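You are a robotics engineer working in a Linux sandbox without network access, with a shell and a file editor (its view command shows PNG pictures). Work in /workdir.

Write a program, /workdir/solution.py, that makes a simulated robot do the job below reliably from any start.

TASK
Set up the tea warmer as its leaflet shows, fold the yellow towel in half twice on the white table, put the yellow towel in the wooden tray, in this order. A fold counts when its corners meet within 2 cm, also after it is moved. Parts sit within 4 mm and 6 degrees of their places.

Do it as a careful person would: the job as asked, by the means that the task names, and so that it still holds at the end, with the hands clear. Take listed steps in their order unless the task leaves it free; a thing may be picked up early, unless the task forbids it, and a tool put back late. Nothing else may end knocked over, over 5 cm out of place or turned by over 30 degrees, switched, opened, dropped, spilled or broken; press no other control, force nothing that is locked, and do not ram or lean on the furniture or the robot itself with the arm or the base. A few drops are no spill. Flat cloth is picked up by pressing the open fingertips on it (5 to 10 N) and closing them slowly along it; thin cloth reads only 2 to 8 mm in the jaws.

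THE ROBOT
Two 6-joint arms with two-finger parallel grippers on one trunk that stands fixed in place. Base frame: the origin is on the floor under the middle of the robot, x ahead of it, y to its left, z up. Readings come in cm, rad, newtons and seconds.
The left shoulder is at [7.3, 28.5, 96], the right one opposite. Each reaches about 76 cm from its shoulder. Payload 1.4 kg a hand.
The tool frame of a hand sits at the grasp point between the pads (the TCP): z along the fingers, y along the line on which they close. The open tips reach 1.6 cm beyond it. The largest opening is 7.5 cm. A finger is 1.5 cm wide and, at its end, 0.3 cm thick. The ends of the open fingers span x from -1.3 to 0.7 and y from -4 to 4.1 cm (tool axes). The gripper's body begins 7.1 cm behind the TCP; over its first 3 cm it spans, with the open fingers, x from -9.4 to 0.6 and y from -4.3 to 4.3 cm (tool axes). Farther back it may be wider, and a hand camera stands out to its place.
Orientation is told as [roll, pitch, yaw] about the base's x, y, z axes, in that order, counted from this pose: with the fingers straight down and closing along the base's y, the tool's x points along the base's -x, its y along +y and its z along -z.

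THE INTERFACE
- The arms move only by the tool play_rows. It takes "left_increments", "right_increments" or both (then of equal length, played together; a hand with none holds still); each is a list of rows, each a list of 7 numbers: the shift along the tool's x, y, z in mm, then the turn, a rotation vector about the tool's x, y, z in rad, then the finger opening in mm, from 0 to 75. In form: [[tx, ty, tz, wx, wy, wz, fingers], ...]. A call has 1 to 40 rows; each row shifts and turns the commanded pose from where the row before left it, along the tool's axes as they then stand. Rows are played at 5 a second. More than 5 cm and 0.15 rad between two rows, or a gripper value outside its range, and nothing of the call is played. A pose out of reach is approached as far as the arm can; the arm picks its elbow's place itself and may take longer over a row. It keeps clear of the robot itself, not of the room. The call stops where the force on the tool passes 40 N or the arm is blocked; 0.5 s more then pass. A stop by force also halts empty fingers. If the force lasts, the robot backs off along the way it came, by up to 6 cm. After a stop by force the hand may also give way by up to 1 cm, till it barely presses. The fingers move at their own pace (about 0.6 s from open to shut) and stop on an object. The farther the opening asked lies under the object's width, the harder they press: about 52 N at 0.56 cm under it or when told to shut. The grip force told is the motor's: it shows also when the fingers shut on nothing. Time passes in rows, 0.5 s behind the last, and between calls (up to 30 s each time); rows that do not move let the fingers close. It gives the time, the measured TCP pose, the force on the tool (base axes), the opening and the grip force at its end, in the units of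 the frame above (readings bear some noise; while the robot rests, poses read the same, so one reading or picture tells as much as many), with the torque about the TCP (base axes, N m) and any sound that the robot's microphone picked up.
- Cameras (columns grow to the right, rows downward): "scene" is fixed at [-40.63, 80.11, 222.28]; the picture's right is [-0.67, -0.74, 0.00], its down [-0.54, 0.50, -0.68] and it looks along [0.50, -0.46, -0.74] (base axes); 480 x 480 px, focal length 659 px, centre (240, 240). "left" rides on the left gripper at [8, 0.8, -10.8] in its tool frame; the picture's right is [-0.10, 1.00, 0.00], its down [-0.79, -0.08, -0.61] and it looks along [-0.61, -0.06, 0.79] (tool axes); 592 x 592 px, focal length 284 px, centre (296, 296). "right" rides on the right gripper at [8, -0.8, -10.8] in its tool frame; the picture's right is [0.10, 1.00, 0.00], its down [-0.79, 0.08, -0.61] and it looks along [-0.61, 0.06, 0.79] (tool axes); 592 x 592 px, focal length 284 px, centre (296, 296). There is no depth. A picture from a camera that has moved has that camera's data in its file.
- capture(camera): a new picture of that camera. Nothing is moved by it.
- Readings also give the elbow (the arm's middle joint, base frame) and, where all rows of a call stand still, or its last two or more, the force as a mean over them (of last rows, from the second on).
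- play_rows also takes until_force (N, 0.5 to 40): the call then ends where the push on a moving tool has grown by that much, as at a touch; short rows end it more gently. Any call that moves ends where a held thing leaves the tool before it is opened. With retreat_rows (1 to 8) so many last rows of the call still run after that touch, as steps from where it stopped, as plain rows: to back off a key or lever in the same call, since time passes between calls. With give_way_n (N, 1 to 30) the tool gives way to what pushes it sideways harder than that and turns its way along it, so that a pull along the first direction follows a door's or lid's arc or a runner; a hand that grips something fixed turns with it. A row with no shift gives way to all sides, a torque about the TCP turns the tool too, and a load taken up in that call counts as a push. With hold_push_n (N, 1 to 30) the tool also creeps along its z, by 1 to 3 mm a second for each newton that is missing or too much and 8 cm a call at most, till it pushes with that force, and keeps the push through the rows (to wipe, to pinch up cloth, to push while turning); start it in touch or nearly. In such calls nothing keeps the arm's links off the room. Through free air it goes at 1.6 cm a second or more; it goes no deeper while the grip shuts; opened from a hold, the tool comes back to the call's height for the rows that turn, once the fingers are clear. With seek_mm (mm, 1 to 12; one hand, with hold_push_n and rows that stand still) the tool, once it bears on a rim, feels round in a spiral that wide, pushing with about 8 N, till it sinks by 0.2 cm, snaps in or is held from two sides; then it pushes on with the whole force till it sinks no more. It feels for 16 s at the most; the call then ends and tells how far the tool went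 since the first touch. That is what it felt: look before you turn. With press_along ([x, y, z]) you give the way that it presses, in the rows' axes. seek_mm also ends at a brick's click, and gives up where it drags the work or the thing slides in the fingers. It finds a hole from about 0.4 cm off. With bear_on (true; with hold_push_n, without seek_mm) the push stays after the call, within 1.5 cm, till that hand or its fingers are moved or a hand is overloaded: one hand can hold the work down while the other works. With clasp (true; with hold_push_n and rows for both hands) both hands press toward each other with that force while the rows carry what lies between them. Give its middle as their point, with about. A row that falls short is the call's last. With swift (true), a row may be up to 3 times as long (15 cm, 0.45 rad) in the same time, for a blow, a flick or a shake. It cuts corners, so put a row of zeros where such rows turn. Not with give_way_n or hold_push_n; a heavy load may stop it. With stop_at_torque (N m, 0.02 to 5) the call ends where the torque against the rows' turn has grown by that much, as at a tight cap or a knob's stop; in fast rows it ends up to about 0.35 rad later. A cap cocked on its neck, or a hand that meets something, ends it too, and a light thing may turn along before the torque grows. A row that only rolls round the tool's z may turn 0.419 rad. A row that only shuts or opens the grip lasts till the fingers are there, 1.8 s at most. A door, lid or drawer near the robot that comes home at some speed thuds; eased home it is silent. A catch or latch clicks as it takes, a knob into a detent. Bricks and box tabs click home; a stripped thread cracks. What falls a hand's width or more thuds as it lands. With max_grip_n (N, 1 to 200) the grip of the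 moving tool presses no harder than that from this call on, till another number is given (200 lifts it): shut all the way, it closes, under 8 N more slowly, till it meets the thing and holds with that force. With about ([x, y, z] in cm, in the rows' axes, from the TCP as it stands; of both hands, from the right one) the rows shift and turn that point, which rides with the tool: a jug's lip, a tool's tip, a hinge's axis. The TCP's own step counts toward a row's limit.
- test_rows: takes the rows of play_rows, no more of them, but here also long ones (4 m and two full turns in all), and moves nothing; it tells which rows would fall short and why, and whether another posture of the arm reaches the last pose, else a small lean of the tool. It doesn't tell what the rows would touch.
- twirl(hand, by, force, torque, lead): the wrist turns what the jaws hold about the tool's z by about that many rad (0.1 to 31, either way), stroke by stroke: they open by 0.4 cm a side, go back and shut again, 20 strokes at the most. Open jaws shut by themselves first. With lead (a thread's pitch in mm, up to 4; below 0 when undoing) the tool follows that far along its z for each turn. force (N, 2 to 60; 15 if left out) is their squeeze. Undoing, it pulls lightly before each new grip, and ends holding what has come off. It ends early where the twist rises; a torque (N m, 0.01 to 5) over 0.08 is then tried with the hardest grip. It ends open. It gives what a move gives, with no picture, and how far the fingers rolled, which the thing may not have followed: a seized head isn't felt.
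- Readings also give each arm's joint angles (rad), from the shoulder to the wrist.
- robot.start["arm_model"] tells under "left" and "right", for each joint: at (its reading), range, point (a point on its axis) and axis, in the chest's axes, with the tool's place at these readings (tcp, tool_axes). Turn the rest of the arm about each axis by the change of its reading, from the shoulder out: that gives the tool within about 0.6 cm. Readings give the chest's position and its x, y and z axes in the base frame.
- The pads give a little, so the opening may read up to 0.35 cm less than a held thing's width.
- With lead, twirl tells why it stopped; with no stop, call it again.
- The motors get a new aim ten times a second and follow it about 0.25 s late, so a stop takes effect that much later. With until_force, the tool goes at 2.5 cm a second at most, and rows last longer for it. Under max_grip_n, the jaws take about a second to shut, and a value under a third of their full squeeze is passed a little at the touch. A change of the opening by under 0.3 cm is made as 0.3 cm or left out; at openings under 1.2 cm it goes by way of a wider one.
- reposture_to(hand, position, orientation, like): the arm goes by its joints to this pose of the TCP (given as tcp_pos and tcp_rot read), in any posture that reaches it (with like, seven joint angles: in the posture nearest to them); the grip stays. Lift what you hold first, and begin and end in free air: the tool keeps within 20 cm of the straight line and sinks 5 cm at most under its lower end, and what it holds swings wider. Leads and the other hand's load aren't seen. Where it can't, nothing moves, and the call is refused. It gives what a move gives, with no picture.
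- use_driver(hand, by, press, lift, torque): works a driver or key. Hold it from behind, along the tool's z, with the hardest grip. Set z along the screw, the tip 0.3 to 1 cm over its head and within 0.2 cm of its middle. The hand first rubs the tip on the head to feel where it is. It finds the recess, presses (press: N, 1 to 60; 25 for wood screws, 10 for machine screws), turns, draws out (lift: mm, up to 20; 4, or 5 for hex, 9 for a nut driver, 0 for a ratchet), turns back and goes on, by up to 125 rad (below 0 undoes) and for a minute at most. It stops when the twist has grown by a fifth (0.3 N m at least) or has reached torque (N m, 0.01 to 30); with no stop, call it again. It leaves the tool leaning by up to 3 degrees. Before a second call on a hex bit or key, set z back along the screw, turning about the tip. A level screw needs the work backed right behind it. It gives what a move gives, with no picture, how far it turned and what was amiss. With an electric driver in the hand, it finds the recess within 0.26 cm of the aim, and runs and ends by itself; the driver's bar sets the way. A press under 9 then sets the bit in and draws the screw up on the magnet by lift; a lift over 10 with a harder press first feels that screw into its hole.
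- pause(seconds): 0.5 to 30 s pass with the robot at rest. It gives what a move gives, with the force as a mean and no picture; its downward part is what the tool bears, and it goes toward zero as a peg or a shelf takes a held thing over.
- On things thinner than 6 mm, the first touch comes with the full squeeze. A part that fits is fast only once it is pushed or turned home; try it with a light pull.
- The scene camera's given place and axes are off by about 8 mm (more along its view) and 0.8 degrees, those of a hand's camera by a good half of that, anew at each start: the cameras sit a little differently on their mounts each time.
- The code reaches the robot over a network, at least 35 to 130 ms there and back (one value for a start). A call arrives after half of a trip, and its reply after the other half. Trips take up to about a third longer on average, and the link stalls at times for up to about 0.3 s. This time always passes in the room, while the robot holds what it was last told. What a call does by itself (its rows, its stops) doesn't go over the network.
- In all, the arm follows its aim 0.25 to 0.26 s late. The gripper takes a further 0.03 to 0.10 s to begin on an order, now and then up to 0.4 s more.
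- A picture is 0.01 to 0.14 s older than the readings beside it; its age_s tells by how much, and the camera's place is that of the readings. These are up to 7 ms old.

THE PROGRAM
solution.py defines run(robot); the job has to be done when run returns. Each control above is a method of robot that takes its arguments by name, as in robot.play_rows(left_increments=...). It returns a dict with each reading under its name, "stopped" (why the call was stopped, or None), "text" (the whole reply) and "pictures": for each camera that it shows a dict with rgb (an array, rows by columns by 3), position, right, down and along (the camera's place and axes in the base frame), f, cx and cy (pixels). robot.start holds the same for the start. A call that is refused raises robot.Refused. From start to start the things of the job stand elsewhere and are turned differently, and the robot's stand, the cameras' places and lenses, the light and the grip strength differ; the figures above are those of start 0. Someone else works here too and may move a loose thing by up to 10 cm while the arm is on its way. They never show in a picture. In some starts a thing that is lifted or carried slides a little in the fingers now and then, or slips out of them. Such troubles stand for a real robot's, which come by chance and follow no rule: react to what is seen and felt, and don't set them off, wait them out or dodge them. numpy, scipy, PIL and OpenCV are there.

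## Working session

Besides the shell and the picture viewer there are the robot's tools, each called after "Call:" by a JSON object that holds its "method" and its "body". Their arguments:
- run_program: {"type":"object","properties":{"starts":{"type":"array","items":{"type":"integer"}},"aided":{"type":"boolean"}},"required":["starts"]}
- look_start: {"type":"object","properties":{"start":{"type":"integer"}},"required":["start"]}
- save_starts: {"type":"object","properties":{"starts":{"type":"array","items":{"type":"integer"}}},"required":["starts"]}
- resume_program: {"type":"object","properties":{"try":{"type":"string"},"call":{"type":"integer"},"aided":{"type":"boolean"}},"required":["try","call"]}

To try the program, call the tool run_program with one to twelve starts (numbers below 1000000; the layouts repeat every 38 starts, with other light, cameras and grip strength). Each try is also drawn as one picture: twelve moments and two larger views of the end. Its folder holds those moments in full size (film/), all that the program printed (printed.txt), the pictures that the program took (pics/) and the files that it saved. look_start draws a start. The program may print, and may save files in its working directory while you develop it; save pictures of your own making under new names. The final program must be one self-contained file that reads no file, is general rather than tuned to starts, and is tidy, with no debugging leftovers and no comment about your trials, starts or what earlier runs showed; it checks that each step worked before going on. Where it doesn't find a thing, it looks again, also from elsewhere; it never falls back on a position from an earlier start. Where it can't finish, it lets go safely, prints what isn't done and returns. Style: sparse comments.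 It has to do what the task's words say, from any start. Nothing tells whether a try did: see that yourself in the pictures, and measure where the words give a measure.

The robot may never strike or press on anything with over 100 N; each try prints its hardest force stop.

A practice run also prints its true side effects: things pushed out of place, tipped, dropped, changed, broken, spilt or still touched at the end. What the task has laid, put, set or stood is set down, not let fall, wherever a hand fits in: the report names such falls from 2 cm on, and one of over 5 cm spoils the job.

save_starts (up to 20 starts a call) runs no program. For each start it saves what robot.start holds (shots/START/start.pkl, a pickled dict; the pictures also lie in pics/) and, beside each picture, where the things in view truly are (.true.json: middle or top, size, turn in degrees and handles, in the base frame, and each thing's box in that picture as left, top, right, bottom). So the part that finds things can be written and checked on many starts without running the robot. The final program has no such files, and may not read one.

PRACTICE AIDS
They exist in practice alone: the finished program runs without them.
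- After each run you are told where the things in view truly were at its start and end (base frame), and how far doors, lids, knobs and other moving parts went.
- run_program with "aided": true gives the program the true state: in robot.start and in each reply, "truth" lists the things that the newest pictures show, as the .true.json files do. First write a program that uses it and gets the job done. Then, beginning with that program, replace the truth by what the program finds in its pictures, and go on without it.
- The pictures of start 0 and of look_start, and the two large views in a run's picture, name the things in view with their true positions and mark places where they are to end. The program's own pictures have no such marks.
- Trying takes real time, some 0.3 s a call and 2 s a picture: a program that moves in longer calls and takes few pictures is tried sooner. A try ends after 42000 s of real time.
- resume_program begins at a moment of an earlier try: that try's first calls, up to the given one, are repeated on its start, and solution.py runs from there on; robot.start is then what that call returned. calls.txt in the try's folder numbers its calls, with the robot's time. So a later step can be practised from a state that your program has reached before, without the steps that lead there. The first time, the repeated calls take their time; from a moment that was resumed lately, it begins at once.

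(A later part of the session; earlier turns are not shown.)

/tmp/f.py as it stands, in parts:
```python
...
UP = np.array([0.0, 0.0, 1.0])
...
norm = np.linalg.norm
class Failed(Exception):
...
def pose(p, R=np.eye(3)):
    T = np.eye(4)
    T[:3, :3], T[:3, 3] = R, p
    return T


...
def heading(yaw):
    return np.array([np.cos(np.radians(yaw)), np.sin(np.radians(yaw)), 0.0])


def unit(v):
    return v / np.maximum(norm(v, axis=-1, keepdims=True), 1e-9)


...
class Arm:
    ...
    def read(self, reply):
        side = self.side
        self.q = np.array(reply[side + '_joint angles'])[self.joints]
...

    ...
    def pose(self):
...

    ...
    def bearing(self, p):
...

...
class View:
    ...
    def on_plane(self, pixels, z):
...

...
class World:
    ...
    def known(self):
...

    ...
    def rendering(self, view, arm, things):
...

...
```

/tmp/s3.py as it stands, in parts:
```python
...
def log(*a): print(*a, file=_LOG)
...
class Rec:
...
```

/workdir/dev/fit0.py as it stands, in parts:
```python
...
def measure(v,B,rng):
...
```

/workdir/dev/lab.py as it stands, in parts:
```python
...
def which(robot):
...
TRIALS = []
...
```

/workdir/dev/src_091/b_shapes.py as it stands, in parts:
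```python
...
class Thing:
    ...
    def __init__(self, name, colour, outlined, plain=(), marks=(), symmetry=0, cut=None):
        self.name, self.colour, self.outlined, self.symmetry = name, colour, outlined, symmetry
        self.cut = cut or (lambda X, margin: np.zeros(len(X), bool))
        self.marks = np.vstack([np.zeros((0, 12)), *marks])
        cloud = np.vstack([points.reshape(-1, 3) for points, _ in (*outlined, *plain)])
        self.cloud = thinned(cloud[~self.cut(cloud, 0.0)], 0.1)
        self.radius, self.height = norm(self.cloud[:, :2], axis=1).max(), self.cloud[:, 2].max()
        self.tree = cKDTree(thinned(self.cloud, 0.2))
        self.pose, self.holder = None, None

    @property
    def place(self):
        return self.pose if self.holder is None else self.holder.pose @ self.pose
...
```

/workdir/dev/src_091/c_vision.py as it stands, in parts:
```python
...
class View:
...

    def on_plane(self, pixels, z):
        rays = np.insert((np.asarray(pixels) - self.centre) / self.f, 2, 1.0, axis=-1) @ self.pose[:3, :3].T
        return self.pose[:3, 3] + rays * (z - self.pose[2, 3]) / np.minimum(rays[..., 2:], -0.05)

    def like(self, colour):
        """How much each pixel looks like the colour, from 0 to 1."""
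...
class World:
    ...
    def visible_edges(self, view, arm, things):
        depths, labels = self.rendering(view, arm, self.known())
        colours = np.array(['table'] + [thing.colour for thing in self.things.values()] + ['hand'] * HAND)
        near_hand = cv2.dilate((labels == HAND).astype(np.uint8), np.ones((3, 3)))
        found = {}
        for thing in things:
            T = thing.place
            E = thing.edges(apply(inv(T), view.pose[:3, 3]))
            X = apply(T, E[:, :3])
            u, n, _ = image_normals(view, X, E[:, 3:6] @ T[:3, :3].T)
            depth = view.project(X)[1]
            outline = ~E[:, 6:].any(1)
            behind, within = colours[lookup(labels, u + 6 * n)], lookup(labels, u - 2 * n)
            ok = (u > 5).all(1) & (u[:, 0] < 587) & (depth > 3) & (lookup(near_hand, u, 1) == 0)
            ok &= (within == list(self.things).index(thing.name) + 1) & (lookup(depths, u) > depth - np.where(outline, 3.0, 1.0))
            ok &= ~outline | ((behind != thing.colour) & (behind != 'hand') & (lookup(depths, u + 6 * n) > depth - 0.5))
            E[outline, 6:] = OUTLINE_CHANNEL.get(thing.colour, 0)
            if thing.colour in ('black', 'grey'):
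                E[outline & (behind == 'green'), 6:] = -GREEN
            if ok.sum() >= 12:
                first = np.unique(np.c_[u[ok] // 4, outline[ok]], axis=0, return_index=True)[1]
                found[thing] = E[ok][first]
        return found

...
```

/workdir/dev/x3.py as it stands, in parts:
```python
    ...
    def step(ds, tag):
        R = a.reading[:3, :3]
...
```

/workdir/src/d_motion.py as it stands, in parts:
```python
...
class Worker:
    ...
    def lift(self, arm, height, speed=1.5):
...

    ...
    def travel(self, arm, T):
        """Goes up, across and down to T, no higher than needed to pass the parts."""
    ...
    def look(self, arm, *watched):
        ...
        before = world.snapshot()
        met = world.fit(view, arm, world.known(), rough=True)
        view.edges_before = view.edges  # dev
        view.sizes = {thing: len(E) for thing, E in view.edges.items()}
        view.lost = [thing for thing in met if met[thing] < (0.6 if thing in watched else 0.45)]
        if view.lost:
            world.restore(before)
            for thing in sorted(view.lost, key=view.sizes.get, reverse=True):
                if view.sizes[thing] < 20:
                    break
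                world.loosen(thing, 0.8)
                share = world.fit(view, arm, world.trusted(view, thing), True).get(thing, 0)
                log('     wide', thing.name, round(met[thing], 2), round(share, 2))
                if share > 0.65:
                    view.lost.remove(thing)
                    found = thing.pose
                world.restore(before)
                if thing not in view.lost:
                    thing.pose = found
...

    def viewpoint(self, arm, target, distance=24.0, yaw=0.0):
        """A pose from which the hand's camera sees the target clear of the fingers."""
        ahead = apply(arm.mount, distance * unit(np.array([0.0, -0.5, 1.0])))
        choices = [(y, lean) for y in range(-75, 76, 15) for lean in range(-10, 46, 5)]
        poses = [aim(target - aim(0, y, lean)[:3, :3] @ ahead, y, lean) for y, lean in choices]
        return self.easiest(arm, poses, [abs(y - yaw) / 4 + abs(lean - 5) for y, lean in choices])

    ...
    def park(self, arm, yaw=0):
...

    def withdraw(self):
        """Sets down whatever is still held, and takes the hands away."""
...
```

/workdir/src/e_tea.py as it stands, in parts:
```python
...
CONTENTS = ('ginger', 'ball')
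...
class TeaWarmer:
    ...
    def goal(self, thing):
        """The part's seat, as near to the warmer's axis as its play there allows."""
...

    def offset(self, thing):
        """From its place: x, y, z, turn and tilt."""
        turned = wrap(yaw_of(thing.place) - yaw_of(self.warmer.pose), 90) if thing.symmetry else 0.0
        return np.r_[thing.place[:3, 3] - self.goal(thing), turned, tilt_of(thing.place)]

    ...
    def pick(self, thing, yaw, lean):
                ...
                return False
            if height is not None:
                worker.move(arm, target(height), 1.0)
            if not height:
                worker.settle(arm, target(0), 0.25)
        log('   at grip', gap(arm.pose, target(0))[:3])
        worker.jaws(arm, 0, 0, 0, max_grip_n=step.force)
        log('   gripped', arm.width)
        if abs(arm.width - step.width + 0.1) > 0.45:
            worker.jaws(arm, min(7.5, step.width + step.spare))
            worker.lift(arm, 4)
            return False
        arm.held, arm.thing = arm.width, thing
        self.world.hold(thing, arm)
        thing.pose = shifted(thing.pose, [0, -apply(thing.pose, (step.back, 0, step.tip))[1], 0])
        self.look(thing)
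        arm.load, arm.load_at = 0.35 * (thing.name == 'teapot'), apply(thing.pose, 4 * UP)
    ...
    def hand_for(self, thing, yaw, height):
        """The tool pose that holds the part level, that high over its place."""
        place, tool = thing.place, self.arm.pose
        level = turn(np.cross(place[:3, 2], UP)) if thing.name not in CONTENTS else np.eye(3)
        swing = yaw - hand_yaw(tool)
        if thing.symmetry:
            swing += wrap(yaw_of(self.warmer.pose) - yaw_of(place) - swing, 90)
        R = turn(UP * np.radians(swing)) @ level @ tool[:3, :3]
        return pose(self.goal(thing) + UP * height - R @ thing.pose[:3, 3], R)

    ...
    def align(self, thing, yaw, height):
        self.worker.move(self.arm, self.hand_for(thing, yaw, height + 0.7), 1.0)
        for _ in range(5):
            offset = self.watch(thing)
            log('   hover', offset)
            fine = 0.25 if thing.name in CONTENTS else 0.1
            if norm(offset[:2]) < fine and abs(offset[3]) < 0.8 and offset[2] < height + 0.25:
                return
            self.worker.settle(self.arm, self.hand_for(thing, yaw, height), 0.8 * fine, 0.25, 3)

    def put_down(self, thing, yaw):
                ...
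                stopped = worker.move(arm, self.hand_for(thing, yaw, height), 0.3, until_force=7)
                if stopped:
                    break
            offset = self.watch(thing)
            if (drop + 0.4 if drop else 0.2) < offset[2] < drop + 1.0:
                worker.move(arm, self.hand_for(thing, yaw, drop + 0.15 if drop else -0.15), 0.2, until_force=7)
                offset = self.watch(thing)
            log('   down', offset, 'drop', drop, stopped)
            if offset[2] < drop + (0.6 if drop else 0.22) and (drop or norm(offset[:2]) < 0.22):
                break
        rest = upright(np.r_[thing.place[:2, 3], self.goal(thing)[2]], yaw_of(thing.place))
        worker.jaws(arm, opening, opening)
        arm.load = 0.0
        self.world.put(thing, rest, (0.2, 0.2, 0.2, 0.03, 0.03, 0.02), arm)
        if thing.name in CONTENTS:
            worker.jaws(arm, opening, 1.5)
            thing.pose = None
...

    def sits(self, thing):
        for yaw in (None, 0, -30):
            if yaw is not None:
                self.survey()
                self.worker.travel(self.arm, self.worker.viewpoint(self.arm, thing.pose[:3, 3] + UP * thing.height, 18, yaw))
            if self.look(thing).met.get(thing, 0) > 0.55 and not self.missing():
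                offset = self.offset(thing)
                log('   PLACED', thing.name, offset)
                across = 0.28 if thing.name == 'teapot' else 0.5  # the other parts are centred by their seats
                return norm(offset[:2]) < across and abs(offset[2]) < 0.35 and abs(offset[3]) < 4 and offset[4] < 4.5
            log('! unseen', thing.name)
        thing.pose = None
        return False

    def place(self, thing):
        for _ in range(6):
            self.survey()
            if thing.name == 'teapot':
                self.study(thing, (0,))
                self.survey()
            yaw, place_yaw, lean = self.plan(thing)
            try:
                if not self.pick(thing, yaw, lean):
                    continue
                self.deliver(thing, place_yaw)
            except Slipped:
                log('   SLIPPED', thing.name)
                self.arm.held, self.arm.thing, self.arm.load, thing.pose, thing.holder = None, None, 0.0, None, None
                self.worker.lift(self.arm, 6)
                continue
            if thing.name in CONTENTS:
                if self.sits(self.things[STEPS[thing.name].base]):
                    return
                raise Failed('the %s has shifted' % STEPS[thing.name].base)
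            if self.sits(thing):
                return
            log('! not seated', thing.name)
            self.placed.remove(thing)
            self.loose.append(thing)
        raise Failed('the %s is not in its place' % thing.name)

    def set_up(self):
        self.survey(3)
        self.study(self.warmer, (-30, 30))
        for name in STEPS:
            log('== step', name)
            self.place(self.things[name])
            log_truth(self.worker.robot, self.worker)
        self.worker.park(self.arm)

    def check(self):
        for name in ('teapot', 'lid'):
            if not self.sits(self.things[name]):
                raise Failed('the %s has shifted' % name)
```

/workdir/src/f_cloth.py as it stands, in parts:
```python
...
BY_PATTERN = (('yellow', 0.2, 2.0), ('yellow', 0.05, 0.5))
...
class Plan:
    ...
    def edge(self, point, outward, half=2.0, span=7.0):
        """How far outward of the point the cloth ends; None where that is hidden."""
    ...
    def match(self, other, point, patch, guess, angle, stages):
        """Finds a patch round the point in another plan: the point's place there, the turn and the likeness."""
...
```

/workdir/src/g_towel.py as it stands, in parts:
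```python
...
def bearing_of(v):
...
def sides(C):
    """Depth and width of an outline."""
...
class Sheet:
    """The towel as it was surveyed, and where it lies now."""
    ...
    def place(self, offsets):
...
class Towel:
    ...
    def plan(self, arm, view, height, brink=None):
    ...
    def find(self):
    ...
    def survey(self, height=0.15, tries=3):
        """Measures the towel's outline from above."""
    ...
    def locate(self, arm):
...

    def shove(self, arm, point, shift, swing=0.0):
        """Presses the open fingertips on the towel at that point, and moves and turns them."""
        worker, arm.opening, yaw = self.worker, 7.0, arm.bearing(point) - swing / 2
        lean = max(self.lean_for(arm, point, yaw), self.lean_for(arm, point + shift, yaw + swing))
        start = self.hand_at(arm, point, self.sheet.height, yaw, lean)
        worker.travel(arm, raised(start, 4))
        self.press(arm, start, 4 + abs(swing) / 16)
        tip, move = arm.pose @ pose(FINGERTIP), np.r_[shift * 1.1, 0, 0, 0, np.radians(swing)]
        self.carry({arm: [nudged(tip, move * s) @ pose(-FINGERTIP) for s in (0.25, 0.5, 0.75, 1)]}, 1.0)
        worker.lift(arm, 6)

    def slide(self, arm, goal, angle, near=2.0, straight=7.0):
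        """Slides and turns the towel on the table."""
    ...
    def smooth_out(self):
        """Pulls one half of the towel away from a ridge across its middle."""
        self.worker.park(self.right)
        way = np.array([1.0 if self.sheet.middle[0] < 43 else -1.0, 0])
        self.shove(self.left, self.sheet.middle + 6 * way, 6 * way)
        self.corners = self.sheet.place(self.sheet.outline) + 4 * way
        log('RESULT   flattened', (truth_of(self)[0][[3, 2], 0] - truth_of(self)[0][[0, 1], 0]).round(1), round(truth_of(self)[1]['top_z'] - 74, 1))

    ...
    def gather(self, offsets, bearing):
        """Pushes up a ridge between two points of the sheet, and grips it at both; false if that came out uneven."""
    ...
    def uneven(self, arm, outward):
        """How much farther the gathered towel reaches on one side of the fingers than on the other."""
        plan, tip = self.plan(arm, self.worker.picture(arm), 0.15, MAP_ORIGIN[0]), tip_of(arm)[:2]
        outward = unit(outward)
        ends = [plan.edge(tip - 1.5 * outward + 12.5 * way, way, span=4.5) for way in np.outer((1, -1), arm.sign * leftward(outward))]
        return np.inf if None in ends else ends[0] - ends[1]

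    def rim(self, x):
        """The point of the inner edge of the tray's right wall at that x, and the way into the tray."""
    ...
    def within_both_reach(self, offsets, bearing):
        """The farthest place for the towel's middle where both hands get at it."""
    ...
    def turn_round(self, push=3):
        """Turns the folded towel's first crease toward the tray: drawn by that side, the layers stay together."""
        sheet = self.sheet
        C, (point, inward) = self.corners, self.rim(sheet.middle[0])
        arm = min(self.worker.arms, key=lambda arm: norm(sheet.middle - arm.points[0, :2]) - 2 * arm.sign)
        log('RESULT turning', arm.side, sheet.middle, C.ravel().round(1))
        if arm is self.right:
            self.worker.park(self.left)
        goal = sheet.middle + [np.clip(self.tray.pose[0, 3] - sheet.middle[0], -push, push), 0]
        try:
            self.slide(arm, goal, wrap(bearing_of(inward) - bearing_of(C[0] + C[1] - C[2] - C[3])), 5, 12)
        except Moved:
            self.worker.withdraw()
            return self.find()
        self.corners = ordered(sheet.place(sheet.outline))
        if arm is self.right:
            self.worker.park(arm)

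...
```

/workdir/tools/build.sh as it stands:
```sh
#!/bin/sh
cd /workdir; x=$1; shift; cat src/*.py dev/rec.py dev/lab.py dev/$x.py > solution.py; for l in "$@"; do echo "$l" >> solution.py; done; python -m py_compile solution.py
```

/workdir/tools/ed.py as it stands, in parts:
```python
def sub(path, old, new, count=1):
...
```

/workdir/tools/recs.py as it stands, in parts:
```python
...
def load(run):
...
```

View /workdir/view/m.png

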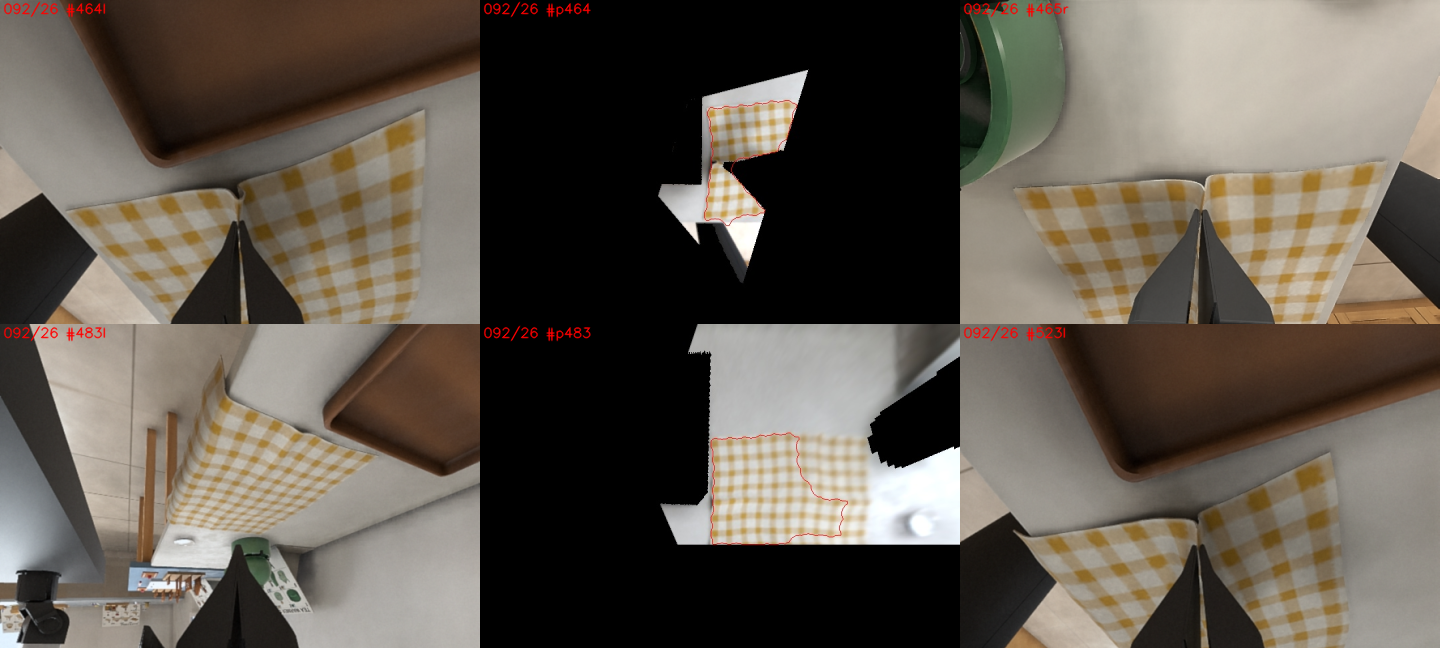

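```bash
cd /workdir && cp -r src dev/src_092 && cat > /tmp/p1.py <<'EOF'
exec(open('tools/ed.py').read())
# A
sub('B', '''        self.pose, self.holder = None, None

    @property''', '''        self.pose, self.holder = None, None
        self.covered = self.fixed = False

    @property''')
sub('C', '''self.rendering(view, arm, self.known())
        colours''', '''self.rendering(view, arm, [thing for thing in self.known() if not thing.covered])
        colours''')
sub('C', '''    def on_plane(self, pixels, z):
        rays = np.insert((np.asarray(pixels) - self.centre) / self.f, 2, 1.0, axis=-1) @ self.pose[:3, :3].T
        return self.pose[:3, 3] + rays * (z - self.pose[2, 3]) / np.minimum(rays[..., 2:], -0.05)

''', '')
sub('D', '''                if view.sizes[thing] < 20:
                    break
''', '''                if view.sizes[thing] < 20 or thing.fixed:
                    continue
''')
sub('D', "def viewpoint(self, arm, target, distance=24.0, yaw=0.0):", "def viewpoint(self, arm, target, distance=24.0, yaw=0.0, slant=5):")
sub('D', "[abs(y - yaw) / 4 + abs(lean - 5) for y, lean in choices]", "[abs(y - yaw) / 4 + abs(lean - slant) for y, lean in choices]")
sub('E', '''    def sits(self, thing):
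        for yaw in (None, 0, -30):
            if yaw is not None:
                self.survey()
                self.worker.travel(self.arm, self.worker.viewpoint(self.arm, thing.pose[:3, 3] + UP * thing.height, 18, yaw))
''', '''    def sits(self, thing, yaws=(None, 0, -30)):
        slant = 5
        if thing.name == 'lid':  # it stands out from the pot only when seen from the side
            self.things['infuser'].covered, yaws, slant = True, (0, -30, 30), 38
        for yaw in yaws:
            if yaw is not None:
                self.survey()
                self.worker.travel(self.arm, self.worker.viewpoint(self.arm, thing.pose[:3, 3] + UP * thing.height, 18, yaw, slant))
''')
sub('E', '''                across = 0.28 if thing.name == 'teapot' else 0.5  # the other parts are centred by their seats
''', '''                across = 0.28 if thing is self.placed[-1] is self.things['teapot'] else 0.5  # seats centre the other parts
''')
sub('E', '''            log('! unseen', thing.name)
        thing.pose = None
''', '''            log('! unseen', thing.name)
        thing.pose, self.things['infuser'].covered = None, False
''')
sub('E', '''        self.worker.park(self.arm)

    def check(self):
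        for name in ('teapot', 'lid'):
            if not self.sits(self.things[name]):
                raise Failed('the %s has shifted' % name)''', '''        for thing in self.placed + [self.warmer]:
            thing.fixed = True
        self.worker.park(self.arm)

    def check(self):
        self.arm.opening = 7.5
        for name in ('teapot', 'lid'):
            if not self.sits(self.things[name], (0, -30, 30)):
                raise Failed('the %s has shifted' % name)''')
# B
sub('E', '''    def offset(self, thing):''', '''    def creep(self, thing):
        """How far the soft arm pushes a heavy part on as its seat takes the load, and again as the fingers open."""
        return 0.11 * (thing.name == 'teapot') * heading(self.arm.bearing(self.warmer.pose[:3, 3]))

    def offset(self, thing):''')
sub('E', "return pose(self.goal(thing) + UP * height - R @ thing.pose[:3, 3], R)", "return pose(self.goal(thing) - 2 * self.creep(thing) + UP * height - R @ thing.pose[:3, 3], R)")
sub('E', "if norm(offset[:2]) < fine and abs(offset[3]) < 0.8", "if norm((offset[:3] + 2 * self.creep(thing))[:2]) < fine and abs(offset[3]) < 0.8")
sub('E', "(drop or norm(offset[:2]) < 0.22):", "(drop or norm((offset[:3] + self.creep(thing))[:2]) < 0.22):")
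# C
sub('E', '''        if abs(arm.width - step.width + 0.1) > 0.45:''', '''        if abs(arm.width - step.width + 0.1) > (0.7 if thing.name in CONTENTS else 0.45):''')
sub('E', '''                log('   SLIPPED', thing.name)
                self.arm.held, self.arm.thing, self.arm.load, thing.pose, thing.holder = None, None, 0.0, None, None
                self.worker.lift(self.arm, 6)
                continue
''', '''                log('   SLIPPED', thing.name, self.offset(thing))
                fell_in = thing.name in CONTENTS and self.warmer.pose is not None and norm(self.offset(thing)[:2]) < 1.2
                self.arm.held, self.arm.thing, self.arm.load, thing.pose, thing.holder = None, None, 0.0, None, None
                self.worker.lift(self.arm, 7)
                if not fell_in:
                    continue
                self.loose.remove(thing)
                self.placed.append(thing)
''')
# D
sub('G', '''        self.worker.park(self.right)
        way = np.array([1.0 if self.sheet.middle[0] < 43 else -1.0, 0])
        self.shove(self.left, self.sheet.middle + 6 * way, 6 * way)
        self.corners = self.sheet.place(self.sheet.outline) + 4 * way
''', '''        sheet, arm = self.sheet, self.nearer_hand()
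        self.shove(arm, sheet.middle + [4, 0], np.array([5.5, 0]))
        sheet.middle = sheet.middle + [3, 0]
        self.locate(arm)
        if arm is self.right:
            self.worker.park(arm)
''')
sub('G', '''        """Pulls one half of the towel away from a ridge across its middle."""''', '''        """Pulls the far half of the towel away from a ridge across its middle."""''')
sub('G', '''    def shove(self, arm, point, shift, swing=0.0):''', '''    def nearer_hand(self):
        """Chooses a hand for the middle of the towel, and parks the other."""
        arm, other = sorted(self.worker.arms, key=lambda arm: norm(self.sheet.middle - arm.points[0, :2]) - 2 * arm.sign)
        self.worker.park(other)
        return arm

    def shove(self, arm, point, shift, swing=0.0):''')
sub('G', '''        C, (point, inward) = self.corners, self.rim(sheet.middle[0])
        arm = min(self.worker.arms, key=lambda arm: norm(sheet.middle - arm.points[0, :2]) - 2 * arm.sign)
        log('RESULT turning', arm.side, sheet.middle, C.ravel().round(1))
        if arm is self.right:
            self.worker.park(self.left)
''', '''        C, inward, arm = self.corners, self.rim(sheet.middle[0])[1], self.nearer_hand()
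''')
sub('G', '''        return np.inf if None in ends else ends[0] - ends[1]''', '''        if ends[0] is None:
            return np.inf
        return min([2 * ends[0]] + ([] if ends[1] is None else [ends[0] - ends[1]]), key=abs)''')
sub('G', '''        """How much farther the gathered towel reaches on one side of the fingers than on the other."""''', '''        """How much farther the gathered towel reaches beyond the fingers than before them."""''')
EOF
python - <<'EOF'
import numpy as np
leftward=lambda v:v[::-1]*[-1,1]
for sign,out in((1,np.array([0,1.])),(-1,np.array([0,-1.]))): print(np.outer((1,-1),sign*leftward(out)))
EOF
sed -n '/def lift_by_middle/,/cannot gather/p' src/g_towel.py | head -3
```

```text
[[-1.  0.]
 [ 1. -0.]]
[[-1. -0.]
 [ 1.  0.]]
    def lift_by_middle(self, inset=2.0, askew=12):
        """Brings the towel within reach of both hands, which then take it at the middle of its sides."""
        arms = self.worker.arms
```

```bash
cd /workdir && python - <<'EOF'
s=open('/tmp/p1.py').read()
a=s.index("sub('G', '''        return np.inf if None in ends")
s=s[:a]+r"""
sub('G', '''        outward = unit(outward)
        ends = [plan.edge(tip - 1.5 * outward + 12.5 * way, way, span=4.5) for way in np.outer((1, -1), arm.sign * leftward(outward))]
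        return np.inf if None in ends else ends[0] - ends[1]''', '''        outward, length = unit(outward), self.size[0] / 2 - 2.5
        near, far = (plan.edge(tip - 1.5 * outward + length * way, way, span=4.5) for way in np.outer((1, -1), arm.sign * leftward(outward)))
        log('RESULT ends', near, far)
        if far is None:
            return np.inf
        return min(2 * abs(far), np.inf if near is None else abs(near - far))  # the near end may hang over the table's edge''')
sub('G', "if max(map(abs, misfits)) < 0.85 and", "if max(misfits) < 1.0 and")
sub('G', '''        aside = np.clip(((point - sheet.middle) @ inward - self.size[1] / 2 - 1.2) / 2, 0, 1)  # away from the dish
''', '''        room = (point - sheet.middle) @ inward - self.size[1] / 2
        aside = room - np.clip(0.6 + room / 2, 1.2, 2.2)  # toward the tray, away from the dish
''')
a=open('src/g_towel.py').read()
i,j=a.index("    def lift_by_middle"),a.index("    def first_fold")
a=a[:i]+'''    def measure(self):
        '''+'"'*3+'''Surveys the spread towel; where it seems to have got shorter, it is smoothed out first.'''+'"'*3+'''
        for _ in range(4):
            self.sheet = Sheet(self.survey(), self.corners, 0.15)
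            if self.size is None:
                self.brink, self.size = self.corners[:2, 0].min() - 4, sides(self.corners)
            if sides(self.corners)[0] > self.size[0] - 0.8:
                return
            self.smooth_out()
            self.corners = self.sheet.place(self.sheet.outline)
        raise Failed('the towel does not lie flat')

    def lift_by_middle(self, inset=2.0, askew=12):
        '''+'"'*3+'''Brings the towel within reach of both hands, which then take it at the middle of its sides.'''+'"'*3+'''
        for _ in range(6):
            try:
                if self.sheet is None:
                    self.find()
                    self.measure()
                side = (self.sheet.outline[0] + self.sheet.outline[3]) / 2
                offsets = {arm: arm.sign * (side - inset * unit(side)) - [0.1, 0.5] for arm in self.worker.arms}
                bearing = bearing_of(side) - 90 - askew
                self.slide(self.left, self.within_both_reach(offsets, bearing), bearing_of(self.rim(0)[1]) - bearing_of(side))
                if self.gather(offsets, bearing):
                    return
                self.smooth_out()
            except Moved:
                log('RESULT ! towel moved')
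                self.worker.withdraw()
                self.sheet = None
        raise Failed('cannot gather the towel')

'''+a[j:]
open('src/g_towel.py','w').write(a)
sub('G', '''        self.find()
        self.lift_by_middle()''', '''        self.lift_by_middle()''')
sub('G', '''        point, angle, likeness = self.plan.match(plan, self.origin + offset, patch, guess, self.angle, BY_PATTERN)
        log('   match', point - guess, round(angle - self.angle, 1), round(likeness, 2))
        return point''', '''        return self.plan.match(plan, self.origin + offset, patch, guess, self.angle, BY_PATTERN)[0]''')
"""
open('/tmp/p1.py','w').write(s)
EOF
python /tmp/p1.py && cat > dev/x22.py <<'EOF'
import functools
_run = run
def run(robot):
    s = which(robot); log('RESULT params', s, P.get(s))
    for name, k in P.get(s, {}).items():
        if name == 'again': TRIALS.append({})
        else: setattr(Towel, name, functools.partialmethod(getattr(Towel, name), **k))
    _run(Rec(robot))
P = {}
EOF
grep -n "RESULT" runs/092_start*/dev.txt | grep -E "located" | awk '{print $(NF-1)}' | sort -n | uniq -c | head -20; python - <<'EOF'
import json,glob,numpy as np
for s in range(38):
    T={}
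    for f in glob.glob(f'/workdir/shots/{s}/pics/*.true.json'):
        d=json.load(open(f)); d=d if isinstance(d,list) else d.get('things',d)
        for t in d: T[t['name']]=t
    C=np.array(T['yellow towel']['own_corners']); v=C[0]+C[3]-C[1]-C[2]
    print(s, round(np.degrees(np.arctan2(v[1],v[0]))-90,1), T['wooden tray']['yaw'] if 'wooden tray' in T else None, end=' | ')
EOF
```

```text
      1 -95.0
      1 -93.5
      1 -92.7
      1 -91.8
      1 -91.1
      1 -89.8
      1 -89.6
      1 -88.6
      1 -62.4
      3 -58.2
      1 -56.7
      1 -55.2
      1 -47.7
      1 -46.2
      1 -26.7
      2 -4.5
      6 -3.0
     17 -1.5
     15 0.0
      1 1.5
0 1.9 0.0 | 1 1.9 3.0 | 2 1.9 -1.0 | 3 1.9 None | 4 1.9 -1.0 | 5 1.9 None | 6 1.9 3.0 | 7 1.9 0.0 | 8 1.9 2.0 | 9 1.9 0.0 | 10 1.9 -1.0 | 11 1.9 0.0 | 12 1.9 0.0 | 13 1.9 0.0 | 14 1.9 0.0 | 15 1.9 -2.0 | 16 1.9 0.0 | 17 1.9 2.0 | 18 1.9 1.0 | 19 1.9 2.0 | 20 1.9 1.0 | 21 1.9 -1.0 | 22 1.9 None | 23 1.9 0.0 | 24 1.9 -2.0 | 25 1.9 None | 26 1.9 0.0 | 27 1.9 0.0 | 28 1.9 2.0 | 29 1.9 3.0 | 30 1.9 None | 31 1.9 0.0 | 32 1.9 2.0 | 33 1.9 None | 34 1.9 None | 35 1.9 None | 36 1.9 2.0 | 37 1.9 0.0 | 
```

```bash
cd /workdir && tools/build.sh x22 "F=lambda hold,h,**k: dict(second_fold=dict(hold=hold,h=h),**k)" "P={1:F(10.4,9),2:F(11.2,9),3:F(12,9),5:F(10.4,10.5),8:F(11.2,10.5,again=1),9:F(12,10.5),14:F(10.4,9),15:F(11.2,9,again=1),16:F(12,9,again=1),23:F(10.4,8),31:F(11.2,8),34:F(11.2,9)}" && python tools/names.py solution.py | head
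```

```text
unused marks in body_room
unused pivot in within_reach
unused u in lathe
unused margin in lambda
unused x in finger_cloud
unused step in block
unused finger in both_fingers
unused opening in both_fingers
unused b in camera_mount
unused view in trusted
```

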